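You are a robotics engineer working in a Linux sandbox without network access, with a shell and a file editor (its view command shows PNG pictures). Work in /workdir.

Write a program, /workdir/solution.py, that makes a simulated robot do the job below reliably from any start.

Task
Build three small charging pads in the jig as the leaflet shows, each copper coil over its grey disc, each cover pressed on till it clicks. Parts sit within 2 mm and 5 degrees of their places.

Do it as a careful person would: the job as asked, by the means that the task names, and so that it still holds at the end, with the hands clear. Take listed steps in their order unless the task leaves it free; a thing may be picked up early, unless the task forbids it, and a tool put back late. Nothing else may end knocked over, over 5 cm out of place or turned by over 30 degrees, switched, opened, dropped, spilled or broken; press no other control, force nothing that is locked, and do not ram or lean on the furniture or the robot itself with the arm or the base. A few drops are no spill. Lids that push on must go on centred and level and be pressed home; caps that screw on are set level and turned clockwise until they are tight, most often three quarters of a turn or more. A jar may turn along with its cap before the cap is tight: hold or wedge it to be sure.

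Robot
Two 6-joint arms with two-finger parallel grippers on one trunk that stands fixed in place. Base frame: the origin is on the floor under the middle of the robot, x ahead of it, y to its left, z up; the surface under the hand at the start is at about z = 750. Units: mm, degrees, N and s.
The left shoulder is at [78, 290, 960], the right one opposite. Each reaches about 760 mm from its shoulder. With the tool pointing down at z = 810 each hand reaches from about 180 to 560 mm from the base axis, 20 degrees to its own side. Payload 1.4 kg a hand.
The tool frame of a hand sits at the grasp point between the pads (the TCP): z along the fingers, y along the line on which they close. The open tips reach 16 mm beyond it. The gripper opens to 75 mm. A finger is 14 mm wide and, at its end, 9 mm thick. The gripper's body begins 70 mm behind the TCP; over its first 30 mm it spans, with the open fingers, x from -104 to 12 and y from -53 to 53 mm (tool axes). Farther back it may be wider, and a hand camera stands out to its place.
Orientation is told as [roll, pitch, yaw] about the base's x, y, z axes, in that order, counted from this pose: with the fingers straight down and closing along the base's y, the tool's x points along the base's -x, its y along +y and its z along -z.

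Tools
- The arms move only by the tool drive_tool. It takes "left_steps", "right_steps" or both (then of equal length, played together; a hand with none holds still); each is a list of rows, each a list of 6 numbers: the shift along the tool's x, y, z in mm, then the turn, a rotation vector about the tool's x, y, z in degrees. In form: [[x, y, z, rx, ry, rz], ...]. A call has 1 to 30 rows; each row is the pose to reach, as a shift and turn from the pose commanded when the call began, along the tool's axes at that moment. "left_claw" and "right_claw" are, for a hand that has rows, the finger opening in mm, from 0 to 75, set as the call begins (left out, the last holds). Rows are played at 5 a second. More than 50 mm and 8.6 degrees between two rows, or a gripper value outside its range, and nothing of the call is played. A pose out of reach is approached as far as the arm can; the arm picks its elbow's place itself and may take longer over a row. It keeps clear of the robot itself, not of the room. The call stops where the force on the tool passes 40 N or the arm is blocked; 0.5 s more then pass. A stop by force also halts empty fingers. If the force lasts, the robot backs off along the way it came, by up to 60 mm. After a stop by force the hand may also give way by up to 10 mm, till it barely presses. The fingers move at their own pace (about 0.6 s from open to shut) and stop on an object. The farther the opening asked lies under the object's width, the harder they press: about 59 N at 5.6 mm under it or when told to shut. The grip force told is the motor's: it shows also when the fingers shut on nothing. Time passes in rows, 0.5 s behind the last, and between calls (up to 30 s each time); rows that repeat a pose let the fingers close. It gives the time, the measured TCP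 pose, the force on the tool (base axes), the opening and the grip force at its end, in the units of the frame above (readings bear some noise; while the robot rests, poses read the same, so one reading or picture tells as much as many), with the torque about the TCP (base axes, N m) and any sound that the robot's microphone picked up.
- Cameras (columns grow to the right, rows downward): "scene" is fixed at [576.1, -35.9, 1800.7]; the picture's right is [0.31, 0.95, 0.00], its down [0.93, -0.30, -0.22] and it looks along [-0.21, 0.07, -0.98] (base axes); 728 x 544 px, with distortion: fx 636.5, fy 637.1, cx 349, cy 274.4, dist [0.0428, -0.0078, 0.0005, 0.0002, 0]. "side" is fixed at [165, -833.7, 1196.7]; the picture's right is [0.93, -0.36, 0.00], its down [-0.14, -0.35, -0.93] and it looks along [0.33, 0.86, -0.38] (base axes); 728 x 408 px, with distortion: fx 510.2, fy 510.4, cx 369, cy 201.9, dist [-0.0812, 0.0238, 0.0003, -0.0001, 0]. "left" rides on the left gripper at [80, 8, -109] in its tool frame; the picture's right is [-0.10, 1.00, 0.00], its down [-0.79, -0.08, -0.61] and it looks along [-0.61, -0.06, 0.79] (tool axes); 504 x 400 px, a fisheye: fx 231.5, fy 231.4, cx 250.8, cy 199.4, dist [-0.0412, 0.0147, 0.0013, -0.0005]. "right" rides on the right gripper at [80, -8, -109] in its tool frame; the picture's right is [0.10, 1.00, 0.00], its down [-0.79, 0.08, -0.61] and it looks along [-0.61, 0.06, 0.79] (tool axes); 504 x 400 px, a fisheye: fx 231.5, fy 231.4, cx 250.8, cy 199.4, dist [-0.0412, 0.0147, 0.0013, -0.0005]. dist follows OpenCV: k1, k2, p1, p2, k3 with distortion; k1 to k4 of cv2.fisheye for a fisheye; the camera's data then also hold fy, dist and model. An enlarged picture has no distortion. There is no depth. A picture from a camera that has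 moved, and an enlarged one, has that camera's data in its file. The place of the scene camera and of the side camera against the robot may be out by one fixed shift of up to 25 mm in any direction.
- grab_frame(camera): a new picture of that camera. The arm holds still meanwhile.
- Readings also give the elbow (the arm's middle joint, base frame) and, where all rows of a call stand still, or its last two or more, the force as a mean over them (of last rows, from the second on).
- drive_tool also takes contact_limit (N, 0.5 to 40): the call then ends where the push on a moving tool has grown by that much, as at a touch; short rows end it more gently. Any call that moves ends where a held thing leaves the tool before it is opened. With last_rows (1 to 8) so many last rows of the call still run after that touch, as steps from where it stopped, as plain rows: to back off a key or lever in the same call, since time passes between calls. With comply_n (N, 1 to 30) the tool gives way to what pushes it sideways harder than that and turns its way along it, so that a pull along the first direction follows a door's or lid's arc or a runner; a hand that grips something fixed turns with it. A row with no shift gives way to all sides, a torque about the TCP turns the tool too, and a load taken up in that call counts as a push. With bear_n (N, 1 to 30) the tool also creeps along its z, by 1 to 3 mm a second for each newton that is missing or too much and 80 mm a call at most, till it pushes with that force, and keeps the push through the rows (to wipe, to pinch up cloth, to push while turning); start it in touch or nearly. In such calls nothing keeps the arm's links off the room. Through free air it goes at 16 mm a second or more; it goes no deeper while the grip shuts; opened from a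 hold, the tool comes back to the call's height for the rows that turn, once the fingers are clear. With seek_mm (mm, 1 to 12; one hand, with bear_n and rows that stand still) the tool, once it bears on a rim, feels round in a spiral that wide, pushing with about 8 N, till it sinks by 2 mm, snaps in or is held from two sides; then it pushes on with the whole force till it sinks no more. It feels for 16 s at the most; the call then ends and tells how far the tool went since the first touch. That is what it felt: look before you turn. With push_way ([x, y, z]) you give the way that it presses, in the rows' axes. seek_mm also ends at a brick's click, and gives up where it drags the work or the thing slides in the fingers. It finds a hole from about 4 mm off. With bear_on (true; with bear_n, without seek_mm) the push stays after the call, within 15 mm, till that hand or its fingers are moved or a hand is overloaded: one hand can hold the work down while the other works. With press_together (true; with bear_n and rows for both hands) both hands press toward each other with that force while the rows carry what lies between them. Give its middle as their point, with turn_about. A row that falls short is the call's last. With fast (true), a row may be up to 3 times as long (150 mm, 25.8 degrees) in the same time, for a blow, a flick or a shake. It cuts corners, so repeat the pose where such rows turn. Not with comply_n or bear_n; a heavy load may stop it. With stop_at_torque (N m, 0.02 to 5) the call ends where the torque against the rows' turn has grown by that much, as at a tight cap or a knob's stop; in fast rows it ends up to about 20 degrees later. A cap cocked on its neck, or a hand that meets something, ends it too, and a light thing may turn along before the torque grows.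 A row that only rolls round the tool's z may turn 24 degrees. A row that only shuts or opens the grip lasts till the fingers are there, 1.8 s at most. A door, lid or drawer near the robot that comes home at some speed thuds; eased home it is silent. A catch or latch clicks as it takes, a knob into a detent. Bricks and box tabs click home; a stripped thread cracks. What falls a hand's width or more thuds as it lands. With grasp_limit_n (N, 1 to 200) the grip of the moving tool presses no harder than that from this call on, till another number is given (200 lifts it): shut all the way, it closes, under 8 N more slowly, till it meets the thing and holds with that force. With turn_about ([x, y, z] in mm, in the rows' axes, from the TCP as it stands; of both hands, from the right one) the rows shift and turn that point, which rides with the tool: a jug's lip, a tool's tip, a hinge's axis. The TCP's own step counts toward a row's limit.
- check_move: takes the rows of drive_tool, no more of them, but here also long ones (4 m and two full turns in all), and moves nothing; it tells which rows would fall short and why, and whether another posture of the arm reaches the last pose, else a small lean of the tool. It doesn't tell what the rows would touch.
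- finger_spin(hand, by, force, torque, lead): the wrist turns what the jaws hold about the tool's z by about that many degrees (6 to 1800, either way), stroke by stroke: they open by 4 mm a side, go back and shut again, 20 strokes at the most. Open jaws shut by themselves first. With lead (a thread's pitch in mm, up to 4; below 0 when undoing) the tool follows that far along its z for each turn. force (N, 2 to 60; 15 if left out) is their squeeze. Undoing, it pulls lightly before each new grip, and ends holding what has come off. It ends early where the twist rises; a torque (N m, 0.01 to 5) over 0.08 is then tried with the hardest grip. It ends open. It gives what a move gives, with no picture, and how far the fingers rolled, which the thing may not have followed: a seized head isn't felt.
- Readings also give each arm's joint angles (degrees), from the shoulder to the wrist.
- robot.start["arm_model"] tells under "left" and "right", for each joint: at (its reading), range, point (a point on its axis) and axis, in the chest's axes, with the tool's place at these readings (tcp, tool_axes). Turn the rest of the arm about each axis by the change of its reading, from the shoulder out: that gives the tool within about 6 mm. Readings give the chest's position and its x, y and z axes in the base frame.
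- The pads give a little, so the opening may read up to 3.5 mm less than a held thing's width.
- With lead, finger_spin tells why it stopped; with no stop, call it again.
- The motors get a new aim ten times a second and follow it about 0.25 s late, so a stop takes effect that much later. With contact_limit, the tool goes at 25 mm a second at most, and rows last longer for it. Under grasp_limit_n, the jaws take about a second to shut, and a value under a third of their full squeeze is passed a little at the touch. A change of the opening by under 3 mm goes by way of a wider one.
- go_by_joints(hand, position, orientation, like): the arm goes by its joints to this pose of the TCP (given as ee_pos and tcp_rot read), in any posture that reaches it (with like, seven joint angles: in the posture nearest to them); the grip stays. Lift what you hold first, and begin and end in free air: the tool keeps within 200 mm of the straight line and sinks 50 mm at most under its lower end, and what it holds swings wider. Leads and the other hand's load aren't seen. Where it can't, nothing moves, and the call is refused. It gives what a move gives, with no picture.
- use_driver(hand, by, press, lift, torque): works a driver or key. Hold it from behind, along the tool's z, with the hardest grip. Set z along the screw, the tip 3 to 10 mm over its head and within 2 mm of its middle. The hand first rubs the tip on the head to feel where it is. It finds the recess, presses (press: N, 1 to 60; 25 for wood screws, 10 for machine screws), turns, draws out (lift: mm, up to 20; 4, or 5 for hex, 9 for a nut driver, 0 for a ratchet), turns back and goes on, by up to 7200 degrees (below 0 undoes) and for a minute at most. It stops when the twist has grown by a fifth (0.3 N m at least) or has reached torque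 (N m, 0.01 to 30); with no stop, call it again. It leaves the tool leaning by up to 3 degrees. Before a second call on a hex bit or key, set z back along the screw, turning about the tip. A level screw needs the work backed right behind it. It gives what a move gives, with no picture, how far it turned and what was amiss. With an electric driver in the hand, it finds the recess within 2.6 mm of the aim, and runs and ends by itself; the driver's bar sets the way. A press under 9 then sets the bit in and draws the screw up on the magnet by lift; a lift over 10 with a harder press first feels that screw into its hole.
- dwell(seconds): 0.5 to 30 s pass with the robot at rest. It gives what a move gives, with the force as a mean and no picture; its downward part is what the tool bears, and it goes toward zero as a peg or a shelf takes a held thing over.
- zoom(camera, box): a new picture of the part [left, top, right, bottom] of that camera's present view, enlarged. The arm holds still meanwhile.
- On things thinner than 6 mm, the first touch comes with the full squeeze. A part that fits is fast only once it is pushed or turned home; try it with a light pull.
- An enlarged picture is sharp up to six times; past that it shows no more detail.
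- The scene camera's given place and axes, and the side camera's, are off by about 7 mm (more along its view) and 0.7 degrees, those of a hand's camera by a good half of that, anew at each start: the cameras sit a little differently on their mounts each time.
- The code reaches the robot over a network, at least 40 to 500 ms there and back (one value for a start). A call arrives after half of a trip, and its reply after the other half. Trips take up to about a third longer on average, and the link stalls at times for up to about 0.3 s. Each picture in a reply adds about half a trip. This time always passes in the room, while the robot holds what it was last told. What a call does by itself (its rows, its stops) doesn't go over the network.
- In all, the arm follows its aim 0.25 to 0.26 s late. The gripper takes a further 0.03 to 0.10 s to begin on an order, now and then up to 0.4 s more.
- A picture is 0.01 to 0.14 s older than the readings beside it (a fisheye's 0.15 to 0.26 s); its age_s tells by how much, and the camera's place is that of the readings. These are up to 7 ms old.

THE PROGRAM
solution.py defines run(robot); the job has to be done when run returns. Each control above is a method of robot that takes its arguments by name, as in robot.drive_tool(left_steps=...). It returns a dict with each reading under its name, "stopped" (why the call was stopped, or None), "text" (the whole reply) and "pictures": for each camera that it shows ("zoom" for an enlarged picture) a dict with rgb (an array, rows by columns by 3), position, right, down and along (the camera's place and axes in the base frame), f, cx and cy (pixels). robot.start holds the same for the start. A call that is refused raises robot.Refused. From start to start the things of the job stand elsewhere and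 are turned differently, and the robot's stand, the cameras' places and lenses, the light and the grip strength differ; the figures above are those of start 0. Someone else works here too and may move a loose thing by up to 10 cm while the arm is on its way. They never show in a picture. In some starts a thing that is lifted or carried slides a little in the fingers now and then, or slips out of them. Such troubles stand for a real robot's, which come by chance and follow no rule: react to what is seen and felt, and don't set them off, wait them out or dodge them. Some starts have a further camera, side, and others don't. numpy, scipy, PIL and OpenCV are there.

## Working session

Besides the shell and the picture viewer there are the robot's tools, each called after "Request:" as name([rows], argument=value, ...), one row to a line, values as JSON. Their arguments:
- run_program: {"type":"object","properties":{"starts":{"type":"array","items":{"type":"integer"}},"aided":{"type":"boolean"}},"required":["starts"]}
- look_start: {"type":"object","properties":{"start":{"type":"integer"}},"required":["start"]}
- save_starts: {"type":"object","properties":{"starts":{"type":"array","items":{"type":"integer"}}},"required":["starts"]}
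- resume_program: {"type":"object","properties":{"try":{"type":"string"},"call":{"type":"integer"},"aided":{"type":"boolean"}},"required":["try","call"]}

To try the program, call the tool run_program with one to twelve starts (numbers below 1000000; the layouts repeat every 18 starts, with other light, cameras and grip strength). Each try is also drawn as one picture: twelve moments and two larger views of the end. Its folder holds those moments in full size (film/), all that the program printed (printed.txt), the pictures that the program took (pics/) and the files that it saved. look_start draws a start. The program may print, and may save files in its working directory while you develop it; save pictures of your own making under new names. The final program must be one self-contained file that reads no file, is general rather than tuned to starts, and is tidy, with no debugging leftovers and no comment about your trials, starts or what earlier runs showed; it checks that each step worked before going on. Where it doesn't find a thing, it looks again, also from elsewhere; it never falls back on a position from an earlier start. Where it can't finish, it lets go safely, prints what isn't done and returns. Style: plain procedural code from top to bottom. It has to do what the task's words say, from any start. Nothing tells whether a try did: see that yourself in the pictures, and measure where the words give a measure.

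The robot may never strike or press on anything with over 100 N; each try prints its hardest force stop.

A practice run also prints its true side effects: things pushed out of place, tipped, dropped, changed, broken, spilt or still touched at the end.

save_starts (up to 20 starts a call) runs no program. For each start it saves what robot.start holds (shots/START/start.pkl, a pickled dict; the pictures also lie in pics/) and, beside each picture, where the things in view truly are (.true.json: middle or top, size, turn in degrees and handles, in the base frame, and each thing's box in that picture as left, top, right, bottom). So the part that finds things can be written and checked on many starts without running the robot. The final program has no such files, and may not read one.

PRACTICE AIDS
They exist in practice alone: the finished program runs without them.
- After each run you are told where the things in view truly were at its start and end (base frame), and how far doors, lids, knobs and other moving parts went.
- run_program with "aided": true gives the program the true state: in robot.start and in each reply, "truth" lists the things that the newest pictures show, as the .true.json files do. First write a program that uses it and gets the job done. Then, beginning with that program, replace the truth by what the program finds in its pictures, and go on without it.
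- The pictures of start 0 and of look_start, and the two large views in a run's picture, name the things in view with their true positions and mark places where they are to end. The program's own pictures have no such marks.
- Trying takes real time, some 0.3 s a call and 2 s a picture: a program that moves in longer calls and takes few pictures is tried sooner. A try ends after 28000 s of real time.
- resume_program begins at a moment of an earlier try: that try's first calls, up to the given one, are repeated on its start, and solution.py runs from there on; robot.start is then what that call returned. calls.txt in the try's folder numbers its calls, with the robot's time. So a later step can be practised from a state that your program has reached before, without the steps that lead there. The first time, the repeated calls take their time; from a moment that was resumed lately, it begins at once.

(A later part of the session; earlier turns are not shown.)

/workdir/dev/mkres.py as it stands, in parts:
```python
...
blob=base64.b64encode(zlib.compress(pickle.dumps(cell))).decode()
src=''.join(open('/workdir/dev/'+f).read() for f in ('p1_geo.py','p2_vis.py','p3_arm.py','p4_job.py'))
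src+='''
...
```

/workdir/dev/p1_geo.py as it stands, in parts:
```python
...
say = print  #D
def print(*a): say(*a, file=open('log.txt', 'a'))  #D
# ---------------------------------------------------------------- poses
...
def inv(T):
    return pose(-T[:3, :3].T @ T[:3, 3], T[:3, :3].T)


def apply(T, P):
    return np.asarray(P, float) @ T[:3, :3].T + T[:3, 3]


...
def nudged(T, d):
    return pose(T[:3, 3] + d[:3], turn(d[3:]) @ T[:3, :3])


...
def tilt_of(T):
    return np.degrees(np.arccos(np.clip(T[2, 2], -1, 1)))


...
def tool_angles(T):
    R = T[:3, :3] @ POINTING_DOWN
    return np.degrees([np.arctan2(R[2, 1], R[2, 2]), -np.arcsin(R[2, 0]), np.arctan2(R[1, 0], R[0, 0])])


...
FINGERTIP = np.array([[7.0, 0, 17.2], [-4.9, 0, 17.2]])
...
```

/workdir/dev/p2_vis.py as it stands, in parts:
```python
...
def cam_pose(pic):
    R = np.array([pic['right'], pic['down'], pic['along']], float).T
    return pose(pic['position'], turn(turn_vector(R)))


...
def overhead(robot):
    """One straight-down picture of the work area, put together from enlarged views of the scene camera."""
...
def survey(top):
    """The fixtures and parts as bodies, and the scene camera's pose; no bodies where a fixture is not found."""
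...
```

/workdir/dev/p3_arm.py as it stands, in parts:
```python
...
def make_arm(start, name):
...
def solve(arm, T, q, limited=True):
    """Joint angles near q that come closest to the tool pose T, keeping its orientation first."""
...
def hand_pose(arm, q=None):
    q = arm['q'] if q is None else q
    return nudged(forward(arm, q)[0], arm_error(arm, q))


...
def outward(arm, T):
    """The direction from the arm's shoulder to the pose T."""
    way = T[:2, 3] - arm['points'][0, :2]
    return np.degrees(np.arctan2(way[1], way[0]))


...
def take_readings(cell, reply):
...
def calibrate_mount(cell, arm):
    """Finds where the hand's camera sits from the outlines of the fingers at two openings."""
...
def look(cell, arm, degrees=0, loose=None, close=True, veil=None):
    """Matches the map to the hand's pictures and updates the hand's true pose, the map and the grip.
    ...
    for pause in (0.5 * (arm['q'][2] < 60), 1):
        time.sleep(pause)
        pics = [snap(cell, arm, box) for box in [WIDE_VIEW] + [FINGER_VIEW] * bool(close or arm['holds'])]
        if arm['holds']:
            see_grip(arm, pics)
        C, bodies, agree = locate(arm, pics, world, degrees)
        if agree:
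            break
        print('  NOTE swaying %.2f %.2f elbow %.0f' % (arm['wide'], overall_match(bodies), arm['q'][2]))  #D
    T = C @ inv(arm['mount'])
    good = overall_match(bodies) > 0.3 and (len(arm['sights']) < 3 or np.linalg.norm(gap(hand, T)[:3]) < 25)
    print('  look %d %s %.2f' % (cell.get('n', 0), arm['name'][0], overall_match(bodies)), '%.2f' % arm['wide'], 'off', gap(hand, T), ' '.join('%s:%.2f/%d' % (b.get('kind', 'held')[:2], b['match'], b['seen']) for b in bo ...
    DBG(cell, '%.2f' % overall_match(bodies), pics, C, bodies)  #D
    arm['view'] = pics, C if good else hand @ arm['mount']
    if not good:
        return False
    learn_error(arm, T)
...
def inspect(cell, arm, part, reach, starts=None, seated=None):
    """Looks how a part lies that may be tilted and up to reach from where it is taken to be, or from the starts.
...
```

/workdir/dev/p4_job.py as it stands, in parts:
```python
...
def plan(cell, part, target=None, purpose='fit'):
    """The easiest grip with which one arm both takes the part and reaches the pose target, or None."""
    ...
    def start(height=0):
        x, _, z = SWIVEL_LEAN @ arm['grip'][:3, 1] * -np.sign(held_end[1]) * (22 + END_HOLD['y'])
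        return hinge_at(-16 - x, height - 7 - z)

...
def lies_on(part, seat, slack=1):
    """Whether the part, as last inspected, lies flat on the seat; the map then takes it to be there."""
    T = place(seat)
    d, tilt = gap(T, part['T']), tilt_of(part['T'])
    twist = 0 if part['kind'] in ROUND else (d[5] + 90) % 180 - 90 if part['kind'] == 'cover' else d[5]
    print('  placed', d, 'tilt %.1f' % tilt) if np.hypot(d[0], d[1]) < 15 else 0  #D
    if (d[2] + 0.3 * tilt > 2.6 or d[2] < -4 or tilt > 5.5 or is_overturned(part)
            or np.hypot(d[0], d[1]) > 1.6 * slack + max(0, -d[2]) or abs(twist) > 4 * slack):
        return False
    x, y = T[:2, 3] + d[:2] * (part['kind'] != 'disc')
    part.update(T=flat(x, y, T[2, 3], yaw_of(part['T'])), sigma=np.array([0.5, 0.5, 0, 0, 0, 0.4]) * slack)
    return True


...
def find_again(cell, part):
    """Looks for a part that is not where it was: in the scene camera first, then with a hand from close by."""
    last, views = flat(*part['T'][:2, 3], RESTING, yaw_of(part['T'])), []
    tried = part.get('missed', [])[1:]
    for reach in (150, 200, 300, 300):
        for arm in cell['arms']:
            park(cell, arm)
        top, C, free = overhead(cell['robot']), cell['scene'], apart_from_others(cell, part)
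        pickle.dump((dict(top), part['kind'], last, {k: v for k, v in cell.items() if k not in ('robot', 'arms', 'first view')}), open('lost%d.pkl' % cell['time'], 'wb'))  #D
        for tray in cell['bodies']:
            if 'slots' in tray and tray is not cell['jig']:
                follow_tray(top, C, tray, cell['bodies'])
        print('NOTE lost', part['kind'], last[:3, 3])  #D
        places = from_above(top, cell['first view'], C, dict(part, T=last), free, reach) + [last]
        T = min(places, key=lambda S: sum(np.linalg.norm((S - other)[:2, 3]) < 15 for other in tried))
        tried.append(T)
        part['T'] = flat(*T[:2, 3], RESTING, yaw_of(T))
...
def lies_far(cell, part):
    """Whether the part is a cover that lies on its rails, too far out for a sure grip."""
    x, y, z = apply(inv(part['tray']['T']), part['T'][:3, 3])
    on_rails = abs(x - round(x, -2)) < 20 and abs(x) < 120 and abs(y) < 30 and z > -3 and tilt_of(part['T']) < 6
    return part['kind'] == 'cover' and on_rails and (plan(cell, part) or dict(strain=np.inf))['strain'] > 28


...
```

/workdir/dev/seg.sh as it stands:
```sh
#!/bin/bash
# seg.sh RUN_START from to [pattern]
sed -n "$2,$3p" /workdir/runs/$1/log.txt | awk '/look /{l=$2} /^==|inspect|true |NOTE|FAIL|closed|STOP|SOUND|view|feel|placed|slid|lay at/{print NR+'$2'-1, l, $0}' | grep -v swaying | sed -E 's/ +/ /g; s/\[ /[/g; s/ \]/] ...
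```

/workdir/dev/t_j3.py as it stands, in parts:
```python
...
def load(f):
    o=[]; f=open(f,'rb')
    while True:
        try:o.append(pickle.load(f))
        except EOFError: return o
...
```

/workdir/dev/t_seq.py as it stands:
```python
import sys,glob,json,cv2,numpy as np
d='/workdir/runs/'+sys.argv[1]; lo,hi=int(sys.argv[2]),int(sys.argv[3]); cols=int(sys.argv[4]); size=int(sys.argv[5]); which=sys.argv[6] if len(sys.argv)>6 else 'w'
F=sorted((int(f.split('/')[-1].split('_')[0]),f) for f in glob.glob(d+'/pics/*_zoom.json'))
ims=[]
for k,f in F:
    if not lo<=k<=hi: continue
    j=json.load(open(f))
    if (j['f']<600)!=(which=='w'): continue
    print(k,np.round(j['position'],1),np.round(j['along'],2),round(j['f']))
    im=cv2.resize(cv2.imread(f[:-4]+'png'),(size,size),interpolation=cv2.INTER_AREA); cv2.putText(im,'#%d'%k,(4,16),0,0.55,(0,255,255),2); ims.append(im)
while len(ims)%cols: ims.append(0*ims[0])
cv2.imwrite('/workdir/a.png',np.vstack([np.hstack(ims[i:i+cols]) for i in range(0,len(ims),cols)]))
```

```bash
cd /workdir; cat > dev/t_rep.py <<'EOF'
import sys,glob,json,pickle,os,cv2,numpy as np
os.makedirs('/tmp/rep',exist_ok=True); os.chdir('/tmp/rep')
src=''.join(open('/workdir/dev/'+f).read() for f in ('p1_geo.py','p2_vis.py','p3_arm.py','p4_job.py')).replace("def print(*a): say(*a, file=open('log.txt', 'a'))","")
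exec(src)
time.sleep=lambda s:None
class Rep:
    def __init__(s,run,start):
        s.d='/workdir/runs/%s_start%d/pics/'%(run,start); s.start=pickle.load(open('/workdir/shots/%d/start.pkl'%start,'rb'))
        s.F=sorted(int(f.split('/')[-1].split('_')[0]) for f in glob.glob(s.d+'*_zoom.json')); s.i=0
    def pic(s,k):
        j=json.load(open(s.d+'%03d_zoom.json'%k)); j['rgb']=cv2.imread(s.d+'%03d_zoom.png'%k)[...,::-1].copy(); return j
    def seek(s,k): s.i=s.F.index(k)
    def zoom(s,camera,box):
        s.i+=1; return dict(pictures=dict(zoom=s.pic(s.F[min(s.i-1,len(s.F)-1)])),text='')
def setup(run,start):
    R=Rep(run,start); arms=[make_arm(R.start,n) for n in ('left','right')]
    cell=dict(robot=R,arms=arms,pads=[{},{},{}],snaps=0,told=True); take_readings(cell,R.start)
    cell['first view']=overhead(R); cell['bodies'],cell['scene']=survey(cell['first view'])
    cell.update({b['kind']:b for b in cell['bodies'] if 'slots' in b})
    for a in arms: a['mount0']=a['mount'].copy()
    return R,cell
def at(R,arm,k,width):
    R.seek(k); T=cam_pose(R.pic(k))@inv(arm['mount0']); arm['q']=solve(arm,T,np.array([-outward(arm,T),40,80,55,90,0]),False); arm['width']=width
EOF
cat > dev/t_127.py <<'EOF'
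exec(open('/workdir/dev/t_rep.py').read())
R,cell=setup('037',127); arm=cell['arms'][1]
for k in R.F[6:14]: p=R.pic(k); print(k,p['position'],p['f'])
EOF
python dev/t_127.py
```

```text
survey peg board 0.56 [570.35   1.38 766.  ] -1.0 [ 230.1   150.1  1777.68] [0.75 0.48 0.49 0.48 0.52 0.5  0.49 0.56 0.5  0.46]
survey jig 0.62 [419.63 -12.   766.  ] -0.4 [ 230.1   150.1  1775.12] [0.62]
survey cover rack 0.77 [ 521.47 -320.46  766.  ] 7.8 [ 230.1   150.1  1778.47] [0.78 0.76 0.79 0.77]
survey shell rack 0.56 [506.07 321.15 766.  ] -6.2 [ 230.1   150.1  1779.42] [0.75 0.46 0.52 0.57]
13 [387.0, -109.7, 1008.6] 654.4
15 [387.0, -109.8, 1008.7] 654.4
16 [387.0, -109.8, 1008.7] 245.8
24 [408.8, 75.4, 980.7] 654.4
26 [409.2, 75.1, 972.8] 654.4
27 [409.2, 75.1, 972.9] 245.8
30 [375.3, 220.8, 912.7] 245.8
32 [361.9, 217.9, 869.8] 245.8
```

```bash
cd /workdir; cat > dev/t_127.py <<'EOF'
exec(open('/workdir/dev/t_rep.py').read())
R,cell=setup('037',127); arm=cell['arms'][1]
def set_claw(cell,arm,w,**k): arm['width']=w
R.seek(13); calibrate_mount(cell,arm); at(R,arm,16,75); look(cell,arm,14,close=False)
covers=sorted([b for b in cell['bodies'] if b['kind']=='cover'],key=lambda b:b['T'][0,3])
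for b in cell['bodies']:
    if 'tray' in b and b['kind']!='cover': b['lost']=True
for k,w,deg,c in ((617,70,8,False),(619,70,2,True),(622,70,0,True)):
    at(R,arm,k,w); look(cell,arm,deg,close=c)
covers[0]['lost']=True
for k,w,deg,c in ((657,70,8,False),(659,70,2,True),(662,70,0,True),(665,70,0,True)):
    at(R,arm,k,w); look(cell,arm,deg,close=c)
covers[1]['lost']=True
cover,rack=covers[2],cell['cover rack']
def rep(): print('   on rack',apply(inv(rack['T']),cover['T'][:3,3]),'tilt %.1f'%tilt_of(cover['T']),'tip',apply(inv(rack['T'])@hand_pose(arm),FINGERTIP).round(1).tolist(),'elbow %.0f'%arm['q'][2],tool_angles(hand_pose(arm)))
rep(); print('far',lies_far(cell,cover),(plan(cell,cover) or {}).get('strain'))
at(R,arm,691,0); look(cell,arm,4,(cover,(3,3,0,0,0,3)),close=False); rep()
at(R,arm,693,0); look(cell,arm,1.5); rep()
at(R,arm,696,0); look(cell,arm,0); rep()
start=apply(inv(rack['T']),cover['T'][:3,3])[0]
cover['T']=nudged(cover['T'],np.r_[(76-start)*rack['T'][:3,0],0,0,0])
at(R,arm,704,0)
tipped = [nudged(cover['T'], np.r_[0, 0, -a / 7, -a * rack['T'][:3, 1]]) for a in (0, 13, 17, 21)]
inspect(cell, arm, cover, 14, tipped); rep()
print('far',lies_far(cell,cover),(plan(cell,cover) or {}).get('strain'), plan(cell,cover,purpose='fit') is None)
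pickle.dump({k:v for k,v in cell.items() if k!='robot'},open('/tmp/rep/c127.pkl','wb'))
EOF
python dev/t_127.py 2>&1 | cut -c1-200
```

```text
survey peg board 0.56 [570.35   1.38 766.  ] -1.0 [ 230.1   150.1  1777.68] [0.75 0.48 0.49 0.48 0.52 0.5  0.49 0.56 0.5  0.46]
survey jig 0.62 [419.63 -12.   766.  ] -0.4 [ 230.1   150.1  1775.12] [0.62]
survey cover rack 0.77 [ 521.47 -320.46  766.  ] 7.8 [ 230.1   150.1  1778.47] [0.78 0.76 0.79 0.77]
survey shell rack 0.56 [506.07 321.15 766.  ] -6.2 [ 230.1   150.1  1779.42] [0.75 0.46 0.52 0.57]
mount right [ 1.25 -2.67  1.99 -0.06 -0.03  0.25] [0.72 0.72 0.72]
  look 2 r 0.64 0.64 off [15.8  -1.27  0.45  0.55 -1.34 -0.85] pe:0.88/45 bo:0.50/62 bo:0.56/90 ji:0.62/693 co:0.88/37 co:0.80/105
  look 3 r 0.79 0.79 off [-3.86 -1.93  1.38  0.44 -0.01  0.13] co:0.82/90 co:0.81/164 co:0.78/185 co:0.82/57
  look 4 r 0.70 0.75 off [-0.36 -0.96 -0.67  0.   -0.17 -0.06] co:0.80/142 co:0.67/519 co:0.75/196 co:0.78/27
  look 5 r 0.66 0.72 off [ 0.23  0.44  0.04 -0.   -0.04  0.06] co:0.79/130 co:0.61/533 co:0.74/186 co:0.72/15
  look 6 r 0.80 0.80 off [-3.55  2.57 -0.07  0.97  0.29  0.17] pe:0.83/23 co:0.83/126 co:0.82/160 co:0.81/192
  look 7 r 0.74 0.77 off [ 0.17  0.05 -0.43  0.06  0.01 -0.07] pe:0.82/65 co:0.82/152 co:0.71/548 co:0.79/226
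  look 8 r 0.73 0.77 off [ 0.34  0.96  0.19 -0.    0.01  0.1 ] pe:0.81/56 co:0.80/137 co:0.69/561 co:0.79/234
  look 9 r 0.73 0.77 off [ 0.01  0.08 -0.06  0.01 -0.    0.03] pe:0.81/55 co:0.81/134 co:0.69/563 co:0.79/233
   on rack [100.38   0.28   0.  ] tilt 0.0 tip [[-0.1, -5.9, 1.7], [-0.2, 6.0, 1.7]] elbow 79 [-0.2  -0.02 98.11]
far True None
  look 10 r 0.80 0.80 off [-2.37  0.37 -1.    0.53  0.26 -0.14] pe:0.84/33 co:0.82/79 co:0.83/181
   on rack [100.18   0.14   0.  ] tilt 0.0 tip [[148.2, -4.1, 53.1], [148.2, 7.8, 53.3]] elbow 56 [-24.99  -0.66  97.67]
  look 11 r 0.75 0.77 off [ 0.06  0.11 -0.89 -0.13  0.35  0.02] pe:0.78/30 co:0.81/119 co:0.74/385
   on rack [100.23   0.17   0.  ] tilt 0.0 tip [[148.9, -5.6, 22.5], [148.9, 6.3, 22.6]] elbow 59 [-24.65  -0.35  97.85]
  look 12 r 0.74 0.75 off [ 0.01  0.89  0.49 -0.04  0.05  0.12] co:0.79/113 co:0.74/345
   on rack [100.19   0.24   0.  ] tilt 0.0 tip [[147.1, -5.2, 8.2], [147.0, 6.7, 8.3]] elbow 63 [-25.54  -0.16  98.13]
  look 13 r 0.71 0.73 off [ 3.96 -0.5  -7.31  1.77  1.79  0.22] pe:0.73/45 co:0.75/155
  inspect [0.76 0.76 0.76 0.76 0.46 0.45 0.39] [13.73  3.48 -6.    1.69  1.63  0.66] 
   on rack [90.03  1.27 -6.  ] tilt 2.3 tip [[130.2, -6.7, 36.4], [130.1, 5.2, 36.8]] elbow 69 [-23.42  -1.97  98.09]
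far False None True
```

```bash
cd /workdir; for s in 112 113 123; do echo "### $s"; grep -n "test drop\|FAIL\|CHECKPOINT" runs/036_start$s/log.txt | tail -12 | cut -c1-60 | tr '\n' ';'; echo; done; dev/seg.sh 036_start112 1211 1746 110 | grep -v "true ferr\|true copp\|true circ" | head -50
```

```text
### 112
1020:NOTE test drop [411.76  95.79 813.4 ];1117:CHECKPOINT 1864.9;1210:FAIL board 1;1211:CHECKPOINT 2112.5;1228:NOTE test drop [ 311.97 -116.8   791.31];1297:CHECKPOINT 2255.4;1314:NOTE test drop [308.4   72.53 802.92];1746:FAIL cover 0;1747:CHECKPOINT 2934.5;1769:NOTE test drop [ 425.64 -206.03  803.04];2553:FAIL cover 0;2554:CHECKPOINT 4027.4;
### 113
1167:NOTE test drop [ 366.68 -105.27  799.32];1617:FAIL cover 1;1618:CHECKPOINT 2275.4;1644:NOTE test drop [ 394.44 -276.21  796.56];1710:CHECKPOINT 2399.0;1770:NOTE test drop [ 554.48 -353.79  796.08];2160:FAIL cover 2;2161:CHECKPOINT 2998.8;2580:FAIL cover 1;2581:CHECKPOINT 3632.7;2582:FAIL cover 2;2583:CHECKPOINT 3632.7;
### 123
654:CHECKPOINT 953.0;674:NOTE test drop [ 453.92 -187.77  806.18];879:CHECKPOINT 1282.7;899:NOTE test drop [ 468.65 -347.26  796.51];983:CHECKPOINT 1430.7;1003:NOTE test drop [ 414.73 -405.16  805.84];1057:CHECKPOINT 1530.1;1080:NOTE test drop [352.52 -37.32 812.09];1799:FAIL cover 0;1800:CHECKPOINT 2395.8;2368:FAIL cover 0;2369:CHECKPOINT 3242.9;
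1212 == cover [372.98 -308.47 766.] to [316.2 -109.85] right (0, 0, 0, 0, 1.5) 3 2112.5
1222 286 closed 55.5
1224 286 true top cover [364, -308, 797] yaw -1.0 tilt 0
1228 287 NOTE test drop [311.97 -116.8 791.31]
1234 287 NOTE lost cover [311.97 -116.8 766.]
1236 287 view right [0. -0. 35.5] [282.37 -146.57 816.]
1238 287 true top cover [306, -118, 778] yaw -88.0 tilt 7
1242 288 inspect [0.59 0.59 0.59 0.59 0.59 0.59 0.59 0.43 0.4 0.35 0.34] [1.83 1.38 6.71 7.18 0.85 0.43] 
1243 288 NOTE found [315.8 -117.24 772.71] yaw 2 tilt 7
1244 288 == cover [315.8 -117.24 772.71] to [316.2 -109.85] right (0, 0, 0, 0, 1.5) 7 2166.0
1254 292 closed 55.6
1256 292 true top cover [306, -118, 803] yaw -88.0 tilt 7
1260 293 true top cover [305, -111, 821] yaw -91.0 tilt 0
1263 294 true top cover [306, -110, 789] yaw -91.0 tilt 1
1267 295 true top cover [309, -108, 782] yaw -91.0 tilt 1
1272 296 true top cover [306, -110, 777] yaw -91.0 tilt 1
1277 297 true top cover [306, -110, 777] yaw -91.0 tilt 0
1279 298 inspect [0.72 0.69 0.69 0.69 0.69 0.5] [0.09 -0.09 0. 0.89 -0.16 -0.15] 
1289 302 SOUND heard: snap
1293 302 true top cover [306, -110, 776] yaw -91.0 tilt 0
1295 303 inspect [0.72 0.69 0.69 0.69 0.69 0.5] [0.04 -0.14 -1.26 0.15 -0.04 0.18] 
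1296 303 placed [0.39 0.34 -0.55 -0.11 0.38 -0.4] tilt 0.4
1298 303 == cover [273.59 -306.71 766.] to [317.52 90.35] right (0, 0, 0, 0, 1.5) 2 2255.4
1308 307 closed 55.6
1310 307 true top cover [264, -307, 798] yaw -1.0 tilt 1
1314 308 NOTE test drop [308.4 72.53 802.92]
1320 308 NOTE lost cover [308.4 72.53 766.]
1322 308 view left [0. -0. -45.42] [276.15 86.42 816.]
1324 308 true top cover [292, 51, 773] yaw -95.0 tilt 18
1326 309 inspect [0.61 0.61 0.61 0.61 0.61 0.48 0.47 0.41 0.4 0.4 0.39] [1.78 -0.78 1.78 17.18 -4.45 0.12] 
1327 309 NOTE found [304.37 52.97 767.78] yaw -6 tilt 18
1328 309 == cover [304.37 52.97 767.78] to [317.43 90.01] left (5, 0, 0, 0, 4.4) 150 2309.8
1364 321 inspect [0.77 0.74 0.74 0.74 0.74 0.74] [-0.1 0.07 -0.11 -0.05 0.47 0.13] 
1365 321 == cover [304.26 53.12 767.9] to [317.48 90.15] left (0, 0, 0, 0, 4.4) 154 2365.1
1371 323 true bottom shell [300, -9, 776] yaw -90.0 tilt 8
1406 334 inspect [0.78 0.75 0.75 0.75 0.75 0.57] [-0.12 0.03 -0.17 -0.11 0.51 0.14] 
1407 334 == cover [304.29 53.11 767.86] to [317.49 90.1] left (0, 0, 0, 0, 4.4) 164 2423.2
1444 347 inspect [0.78 0.75 0.75 0.75 0.75 0.56] [-0.17 0.03 -0.1 -0.08 0.53 0.16] 
1445 347 == cover [304.27 53.11 767.89] to [317.49 90.13] left (0, 0, 0, 0, 4.4) 174 2478.6
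1451 349 true bottom shell [300, -10, 774] yaw -90.0 tilt 2
1485 360 inspect [0.78 0.75 0.75 0.75 0.75 0.56] [-0.14 0.06 -0.14 -0.07 0.49 0.14] 
1486 360 == cover [304.29 53.12 767.88] to [317.5 90.15] left (10, 0, -20, 0, 4.4) 176 2535.1
1523 373 inspect [0.76 0.73 0.73 0.73 0.73 0.73] [-0.13 0.12 -0.03 0.03 0.46 0.08] 
1524 373 == cover [304.25 52.91 767.98] to [317.5 90.16] left (0, 0, 0, 0, 4.4) 183 2591.8
1562 386 inspect [0.78 0.75 0.75 0.75 0.75 0.57] [-0.1 0.07 -0.19 -0.07 0.5 0.14] 
1563 386 == cover [304.33 52.94 767.77] to [317.48 90.11] left (10, 0, -20, 0, 4.4) 187 2650.2
1567 388 true top cover [293, 50, 774] yaw -95.0 tilt 23
1604 400 inspect [0.77 0.74 0.74 0.74 0.74 0.74] [-0.17 0.07 0.03 -0.23 0.53 0.09] 
1605 400 == cover [304.18 52.93 768.05] to [317.51 90.18] left (0, 0, 0, 0, 4.4) 193 2713.6
1642 413 inspect [0.74 0.71 0.71 0.71 0.71 0.55] [-0.22 0.04 0.06 -0.23 0.63 0.17] 
```

```bash
cd /workdir; f(){ dev/seg.sh $1 $2 $3 105 | grep -v "true ferr\|true copp\|true circ\|inspect" | head -$4; }; echo 113a; f 036_start113 1167 1617 9; echo 113b; f 036_start113 1770 2160 22; echo 123; f 036_start123 1080 1799 22; echo 123r; f 036_start123 674 879 30
```

```text
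113a
1167 NOTE test drop [366.68 -105.27 799.32]
1173 NOTE lost cover [366.68 -105.27 766.]
1175 view right [0. -0. 31.56] [341.7 -131.72 816.]
1177 true top cover [373, -96, 773] yaw -82.0 tilt 19
1180 302 NOTE found [375.49 -105.81 768.] yaw 9 tilt 19
1181 302 == cover [375.49 -105.81 768.] to [358.7 -71.14] right (5, 0, 20, 0, 4.4) 50 1668.5
1216 314 == cover [375.28 -105.92 768.41] to [358.28 -71.16] right (20, 0, 20, 0, 4.4) 57 1721.8
1251 326 == cover [375.46 -105.88 768.24] to [358.49 -71.2] right (20, 0, 20, 0, 4.4) 67 1772.6
1292 339 == cover [375.47 -105.88 768.23] to [358.48 -71.18] right (20, 0, 20, 0, 4.4) 77 1831.8
113b
1770 NOTE test drop [554.48 -353.79 796.08]
1776 NOTE lost cover [554.48 -353.79 766.]
1778 view right [0. -0. -6.04] [511.15 -351.82 816.]
1780 true top cover [551, -341, 761] yaw 10.0 tilt 0
1783 484 NOTE found [554.11 -352.85 755.53] yaw 100 tilt 0
1784 484 == cover [554.11 -352.85 755.53] to [359.06 -171.35] right (0, 0, 0, 0, 4.4) 72 2494.4
1822 497 == cover [553.77 -352.97 755.9] to [359.06 -171.35] right (0, 0, 0, 0, 4.4) 69 2542.7
1860 510 == cover [553.9 -353.33 756.28] to [359.06 -171.35] right (0, 0, -20, 0, 4.4) 70 2592.7
1901 524 == cover [553.9 -353.35 756.12] to [359.06 -171.35] right (0, 0, -20, 0, 4.4) 73 2637.6
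1935 536 closed 62.1
1937 536 true top cover [552, -342, 761] yaw 10.0 tilt 0
1938 536 true cover board [505, -372, 758] yaw -89.0 tilt 0
1941 537 == cover [553.91 -353.45 755.71] to [359.06 -171.35] right (0, 0, 20, 0, 4.4) 73 2692.8
1963 545 closed 62.4
1965 545 true cover board [506, -372, 758] yaw -89.0 tilt 0
1968 546 == cover [553.42 -353.64 756.23] to [359.06 -171.35] right (0, 0, 20, 0, 4.4) 71 2737.7
2006 559 == cover [553.79 -353.35 755.72] to [359.06 -171.35] right (0, 0, 0, 0, 4.4) 80 2793.0
2045 572 == cover [553.79 -353.5 756.29] to [359.06 -171.35] right (0, 0, 0, 0, 4.4) 74 2843.6
2071 581 true top cover [552, -341, 761] yaw 10.0 tilt 0
2084 585 == cover [553.79 -353.19 755.82] to [359.06 -171.35] right (0, 0, -20, 0, 4.4) 83 2898.3
2125 599 == cover [553.82 -353.14 755.91] to [359.06 -171.35] right (0, 0, 20, 0, 4.4) 82 2948.4
2151 608 true top cover [553, -341, 761] yaw 9.0 tilt 0
123
1080 NOTE test drop [352.52 -37.32 812.09]
1086 NOTE lost cover [352.52 -37.32 766.]
1088 view left [0. -0. -48.48] [330.69 0.51 816.]
1090 true top cover [346, -13, 784] yaw -75.0 tilt 5
1093 279 NOTE found [351.78 -36.86 778.32] yaw 15 tilt 6
1094 279 == cover [351.78 -36.86 778.32] to [361.69 16.44] right (0, 0, 0, 0, 4.4) 9 1585.8
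1106 283 closed 55.5
1108 283 true top cover [346, -14, 806] yaw -75.0 tilt 6
1111 284 NOTE slipped cover 39.9 1626.1 [361.95 10.52 833.79]
1112 284 STOPPED stopped in row 7 (right hand): the held thing left the tool; the commanded pose is now t
1120 284 NOTE lost cover [361.78 10.16 766.]
1122 284 view left [0. -0. -46.34] [336.08 16.73 816.]
1124 284 true top cover [355, 5, 772] yaw -91.0 tilt 19
1127 285 NOTE found [360.66 -16.7 767.73] yaw 179 tilt 20
1128 285 == cover [360.66 -16.7 767.73] to [361.91 16.6] right (0, 0, 0, 0, 4.4) 284 1647.9
1137 287 true top cover [356, -60, 776] yaw -90.0 tilt 1
1150 290 true bottom shell [350, -59, 776] yaw -90.0 tilt 9
1153 290 true top cover [356, -59, 779] yaw -90.0 tilt 9
1158 291 true bottom shell [350, -59, 778] yaw -90.0 tilt 14
1161 291 true top cover [356, -58, 781] yaw -90.0 tilt 14
1162 291 true top cover [356, -58, 781] yaw -90.0 tilt 15
1167 292 true bottom shell [350, -58, 781] yaw -90.0 tilt 22
123r
674 NOTE test drop [453.92 -187.77 806.18]
680 NOTE lost board [453.92 -187.77 766.]
682 view right [0. -0. 17.19] [390.34 -202.53 816.]
692 176 NOTE lost board [453.92 -187.77 766.]
694 176 view right [0. -0. -34.1] [417.08 -168.28 816.]
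703 178 NOTE lost board [453.92 -187.77 766.]
705 178 view right [0. -0. 67.18] [416.69 -225.92 816.]
709 180 NOTE found [430.66 -184.56 752.09] yaw 9 tilt 7
710 180 == board [430.66 -184.56 752.09] to [459.1 -192.48] right (0, 0, 0, 0, -2.2) 10 1058.7
745 192 == board [430.96 -185.54 752.54] to [458.44 -192.19] right (0, 0, 4, 0, -2.2) 14 1106.5
758 197 feel True
760 197 closed 43.1
763 197 NOTE grip changed [1.2 0.03 -0.12 0.66 5.94 0.88] 0.54 1.00
786 203 placed [-1.02 0.38 3.06 -0.59 -11.27 0.04] tilt 11.3
787 203 == turn [457.67 -191.99 769.06] tilt 11 yaw 0 right (15, -90, 0, -14, -5) 16 1155.0
800 208 feel False
802 208 closed 16.3
805 208 NOTE grip changed [1.67 0.48 1.7 3.32 -2.09 2.58] 0.65 1.00
810 209 NOTE grip changed [0.32 -0.25 -0.9 -1.13 3.31 -0.99] 0.66 0.65
834 216 placed [1.27 -1.12 1.25 -0.51 -0.42 0.] tilt 0.7
835 216 == board [460.12 -192.55 766.] to [335.87 -182.88] right (0, 0, 0, 0, -2.2) 4 1223.5
845 220 closed 43.0
878 228 placed [-0.13 0.34 0.3 -0.16 -0.51 -0.69] tilt 0.5
```

```bash
cd /workdir; for f in runs/0{26,28,33,36}_*/log.txt; do if grep -q "== slide" $f; then echo "--- $(echo $f | cut -d/ -f2)"; awk '/== slide/{p=1} p&&/== slide|pulled|slid |inspect|true top cover/{print} p&&/ look /{l=$0} /slid /{if($1=="slid"){p=0; print substr(l,1,70)}}' $f | sed -E 's/ +/ /g; s/\[ /[/g; s/(\.[0-9])[0-9]+/\1/g' | cut -c1-80 | grep -v inspect; fi; done | head -120
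```

```text
--- 026_start37
== slide [618.6 -283.2 766. ] [-25. -0. 90.] 25.0 1485.9
 pulled [-0.6 -0.6 1.1 -0.1 -0.0 0.1] [8.7 0.2 -1.1]
 pulled [0.1 -3.9 -2.9 -0.7 0.1 -0.1] [2.6 0.8 0.7]
 pulled [0.6 -6.5 -5.4 -1.3 -0.0 -0.1] [1.7 -0.1 -0.2]
 true top cover [594, -304, 771] yaw 8.0 tilt 0
 slid [604.6 -284.9 765.5] [86.1 0.6 -0.4] 98.4 0.2
 look 265 r 0.6 0.7 off [-0.0 -0.5 -0.2 0.3 -0. -0.0] pe:0.
== slide [604.6 -284.9 765.5] [-20. -0. 90.] 20.2 1522.1
 pulled [0.1 -0.3 0.5 -0.1 -0.0 -0.0] [3.3 0.1 0.1]
 pulled [-0.2 0.1 1.0 -0.0 0.0 -0.0] [7.2 0. -0.1]
 pulled [0.4 -0.3 -0.0 -0.0 -0.1 -0.1] [6.6 0.6 -0.7]
 true top cover [585, -305, 769] yaw 8.0 tilt 17
 slid [596.6 -285.5 764.2] [78.2 1.0 -1.7] 98.1 17.9
 look 271 r 0.6 0.7 off [-0.5 0.5 0.3 -0.1 -0.1 0.0] pe:0.
--- 026_start39
== slide [649.1 -268.6 766. ] [-35. -0. 90.] 35.8 1418.5
 pulled [-0.4 -0.5 -0.6 -0.0 0.0 0.1] [4.6 0.7 0.2]
 pulled [0. -3.6 -4.9 -1.0 -0.1 0.0] [4.6 -0.1 -0.4]
 pulled [0.4 -5.9 -6.4 -1.4 -0.0 0.0] [1.7 0. 0.2]
 true top cover [650, -274, 771] yaw 3.0 tilt 0
 slid [638.9 -269.5 765.8] [90.0 0.3 -0.1] 92.8 0.3
 look 229 r 0.6 0.6 off [0.5 -1.3 -0.5 -0.0 0.4 -0.0] pe:0.
== slide [638.9 -269.5 765.8] [35. -0. -90.] 35.0 1463.8
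 pulled [1.5 1.1 -0.0 0.1 -0.0 0.0] [0.2 -1. -1. ]
 pulled [0.8 2.5 -2.1 0.6 -0.1 0.0] [5.3 0.5 -0.9]
 pulled [0.7 3.4 -4.2 0.7 -0.0 0.0] [6.3 -0.3 0.4]
 true top cover [641, -275, 770] yaw 3.0 tilt 19
 slid [630.8 -269.8 764.6] [82.1 0.2 -1.3] 93.0 18.6
 look 235 r 0.6 0.6 off [0.2 0.8 -0.1 -0.1 0.1 0.0] pe:0.
--- 026_start49
== slide [597.9 -392.7 766. ] [-20. -0. 90.] 20.0 1195.2
 pulled [0.2 0.4 3.3 0.2 -0.0 -0.0] [0.4 -0.1 -0.8]
 pulled [-0.0 -1.7 -0.6 -0.4 0.0 -0.0] [-0.3 0.1 -0.9]
 pulled [0.5 -3.0 -2.2 -0.6 -0. -0.2] [-1.7 -0.7 -1.1]
 true top cover [565, -381, 770] yaw 1.0 tilt 19
 slid [579.1 -393.2 764.8] [81.5 0.2 -1.1] 92.0 19.1
 look 235 r 0.7 0.7 off [0.1 0.0 -0.2 0.0 0.1 -0.0] pe:0.
--- 026_start50
== slide [645.4 -262.5 766. ] [25. -0. -90.] 25.0 1348.1
 pulled [0.4 1.0 1.9 0.1 -0.1 -0.0] [-0.9 1. -1.3]
 pulled [-0.2 3.1 -3.4 0.9 0.1 -0.0] [0.9 0.3 -0.7]
 pulled [0.3 6.9 -5.0 1.3 -0.0 0.0] [5.5 -0.2 -0.5]
 true top cover [613, -263, 771] yaw 0.0 tilt 0
 slid [631.0 -262.2 764.2] [86.0 0.4 -1.7] 90.0 1.4
 look 209 r 0.6 0.6 off [1.3 -2.1 -2.5 1.3 0.6 0.3] pe:0.
== slide [631.0 -262.2 764.2] [20. -0. -90.] 21.8 1400.5
 pulled [0.0 0.9 0.0 0.0 -0.0 -0.0] [2.4 -0.5 0.2]
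 pulled [-0.3 0.1 0.4 0.0 -0.0 -0.1] [3. -0.1 -1.2]
 pulled [0.3 0.1 0.4 -0.0 0.1 0.0] [0.4 -0.3 0. ]
 true top cover [604, -263, 769] yaw 0.0 tilt 17
 slid [622.8 -262.1 763.7] [78.2 0.7 -2.2] 89.8 17.5
 look 214 r 0.7 0.7 off [-1.2 1.5 1.2 -0.8 -0.7 0.1] pe:0.
--- 028_start38
== slide [619.2 -299.7 766. ] [-20. -0. 90.] 20.2 1319.3
 pulled [0.1 -0.7 1.6 0.0 0.0 -0.0] [6.9 0.8 0.1]
 pulled [-0.4 -3.6 -1.9 -0.7 -0.0 -0.0] [6.2 0.8 -0.5]
 pulled [-0.7 -4.7 -4.3 -1.1 0.1 0.0] [0.4 0.1 -0.5]
 true top cover [580, -304, 771] yaw 3.0 tilt 20
 slid [602.8 -301.1 765.2] [83.8 -0.0 -0.7] 93.7 20.9
 look 220 r 0.6 0.7 off [0.4 -0.0 -0.6 0.2 0.1 -0.1 ] pe:0.
--- 028_start41
== slide [597.3 -382.6 766. ] [25. -0. -90.] 25.0 1434.8
 pulled [0.2 0.5 2.8 -0.0 0.1 0.2] [5.4 -2.1 -1. ]
 pulled [0.0 3.5 -1.7 0.8 -0.0 -0.0] [2.9 -1.3 -0.4]
 pulled [0.7 5.2 -4.7 1.2 -0.2 -0.0] [4. -1. -0.6]
 true top cover [589, -370, 771] yaw 2.0 tilt 0
 slid [582.6 -382.8 763.3] [85.8 0.1 -2.6] 92.1 1.4
 look 236 r 0.6 0.6 off [1.9 -0.4 -3.5 1.1 0.8 0.4] pe:0.
--- 033_start67
== slide [592.6 -400.5 766. ] [-20. -0. 90.] 20.0 1677.1
 pulled [-0.0 -1.1 2.5 -0.1 -0.0 0. ] [2.3 0.4 -1.1]
 pulled [0.8 -2.4 -1.7 -0.5 0.0 -0.2] [2.3 0.6 -1. ]
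 pulled [0.2 -3.7 -2.3 -0.6 0.1 -0.0] [1.5 -0.4 -0.2]
 true top cover [565, -381, 770] yaw 1.0 tilt 19
 slid [574.2 -401.0 764.6 ] [81.8 0.2 -1.4 ] 90.9 19.5
 look 307 r 0.6 0.7 off [0.2 -0.1 -0.1 0.4 -0.1 -0.0] pe:0.
--- 033_start68
== slide [618.1 -266.0 766. ] [25. -0. -90.] 25.0 1262.8
 pulled [0.4 0.3 1.9 0.0 0.0 0.0] [7.4 0.4 0.3]
 pulled [1.1 2.1 -2.6 0.6 -0.1 0.0] [-4.2 0.7 0.3]
 pulled [-0.1 5.0 -4.8 1.1 0. 0.0] [-1.7 0.5 -0.2]
 true top cover [615, -263, 771] yaw 0.0 tilt 0
 slid [605.6 -265.3 765.0] [88.0 1.0 -0.9] 90.1 1.2
 look 195 r 0.6 0.7 off [1.8 -1.2 -1.5 1. 0.7 0.3 ] pe:0.
== slide [605.6 -265.3 765.0] [20. -0. -90.] 22.3 1301.6
 pulled [-0.4 -1.1 2.4 -0.1 0.1 0.1 ] [1.4 -0.8 -0.1]
 pulled [-0.0 -1.0 0.7 -0.1 -0.0 -0.0] [-1.2 0.3 -1.1]
 pulled [-0.2 -0.7 1.5 -0.2 -0. -0.0] [-1.5 -0.4 -0.9]
 true top cover [603, -263, 769] yaw 0.0 tilt 16
 slid [594.7 -265.6 763.8] [77.2 0.7 -2.1] 90.0 16.7
 look 201 r 0.7 0.7 off [-0.4 0.2 -0.0 -0.3 -0.2 0.0] pe:0.
--- 033_start73
== slide [606.6 -311.3 766. ] [-25. -0. 90.] 25.0 1543.0
 pulled [-0.8 -0.5 2.1 -0.2 0.1 0. ] [10.1 0.7 -1.3]
 pulled [-0.4 -4.4 -2.6 -0.8 0.1 0.0] [4. 1.4 0.2]
 pulled [0.1 -6.0 -6.3 -1.3 0.1 -0.2] [1.9 0.6 -0.2]
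 true top cover [595, -303, 771] yaw 9.0 tilt 0
 slid [593.1 -312.4 764.8] [86.5 1.4 -1.1] 99.0 0.3
 look 222 r 0.6 0.6 off [1.1 -0.2 -1.2 0.4 0.5 -0.1] pe:0.
== slide [593.1 -312.4 764.8] [-20. -0. 90.] 20.2 1589.2
 pulled [-0.6 0.7 1.5 0.0 0.0 0.1] [-2.7 -0.2 -0.1]
 pulled [1.0 0.4 3.0 0.2 0.0 0. ] [2.9 0.3 -1.5]
 pulled [0.5 0. -1.0 0.0 -0.2 -0.2] [1.1 0.6 -0.3]
 true top cover [587, -304, 770] yaw 8.0 tilt 18
 slid [587.1 -313.4 764.1] [80.4 1.4 -1.8] 98.6 19.1
 look 227 r 0.6 0.7 off [-0.1 -1.5 0.3 -0.0 -0.1 -0.2] pe:0.
--- 033_start74
== slide [600.9 -297.5 766. ] [-20. -0. 90.] 20.1 1154.3
 pulled [0.1 -0.3 1.6 0.1 -0.0 0.0] [0. -0.2 -0.8]
 pulled [-0.4 -2.8 -2.8 -0.8 0.0 0.0] [-2.9 -0.9 -0.7]
 pulled [0.4 -4.5 -3.9 -1.1 0.0 -0.0] [0. -0.6 -0.4]
 true top cover [579, -303, 770] yaw 3.0 tilt 20
 slid [583.8 -297.9 765.3] [83.2 0.6 -0.6] 93.4 20.3
 look 213 r 0.7 0.7 off [0.4 -0.3 -0.4 0.2 0.1 -0. ] pe:0.
--- 033_start75
== slide [650.0 -293.7 766. ] [-35. -0. 90.] 35.8 1276.4
 pulled [0.0 -1.2 0.6 -0.3 0.0 0.0] [0.8 -0.2 -0.4]
 pulled [0.8 -3.5 -4.0 -0.9 -0.1 0.0] [0.5 0. -0.2]
 pulled [0.2 -4.5 -5.1 -1.2 -0.0 0.0] [-2.2 -0.7 -0.2]
```

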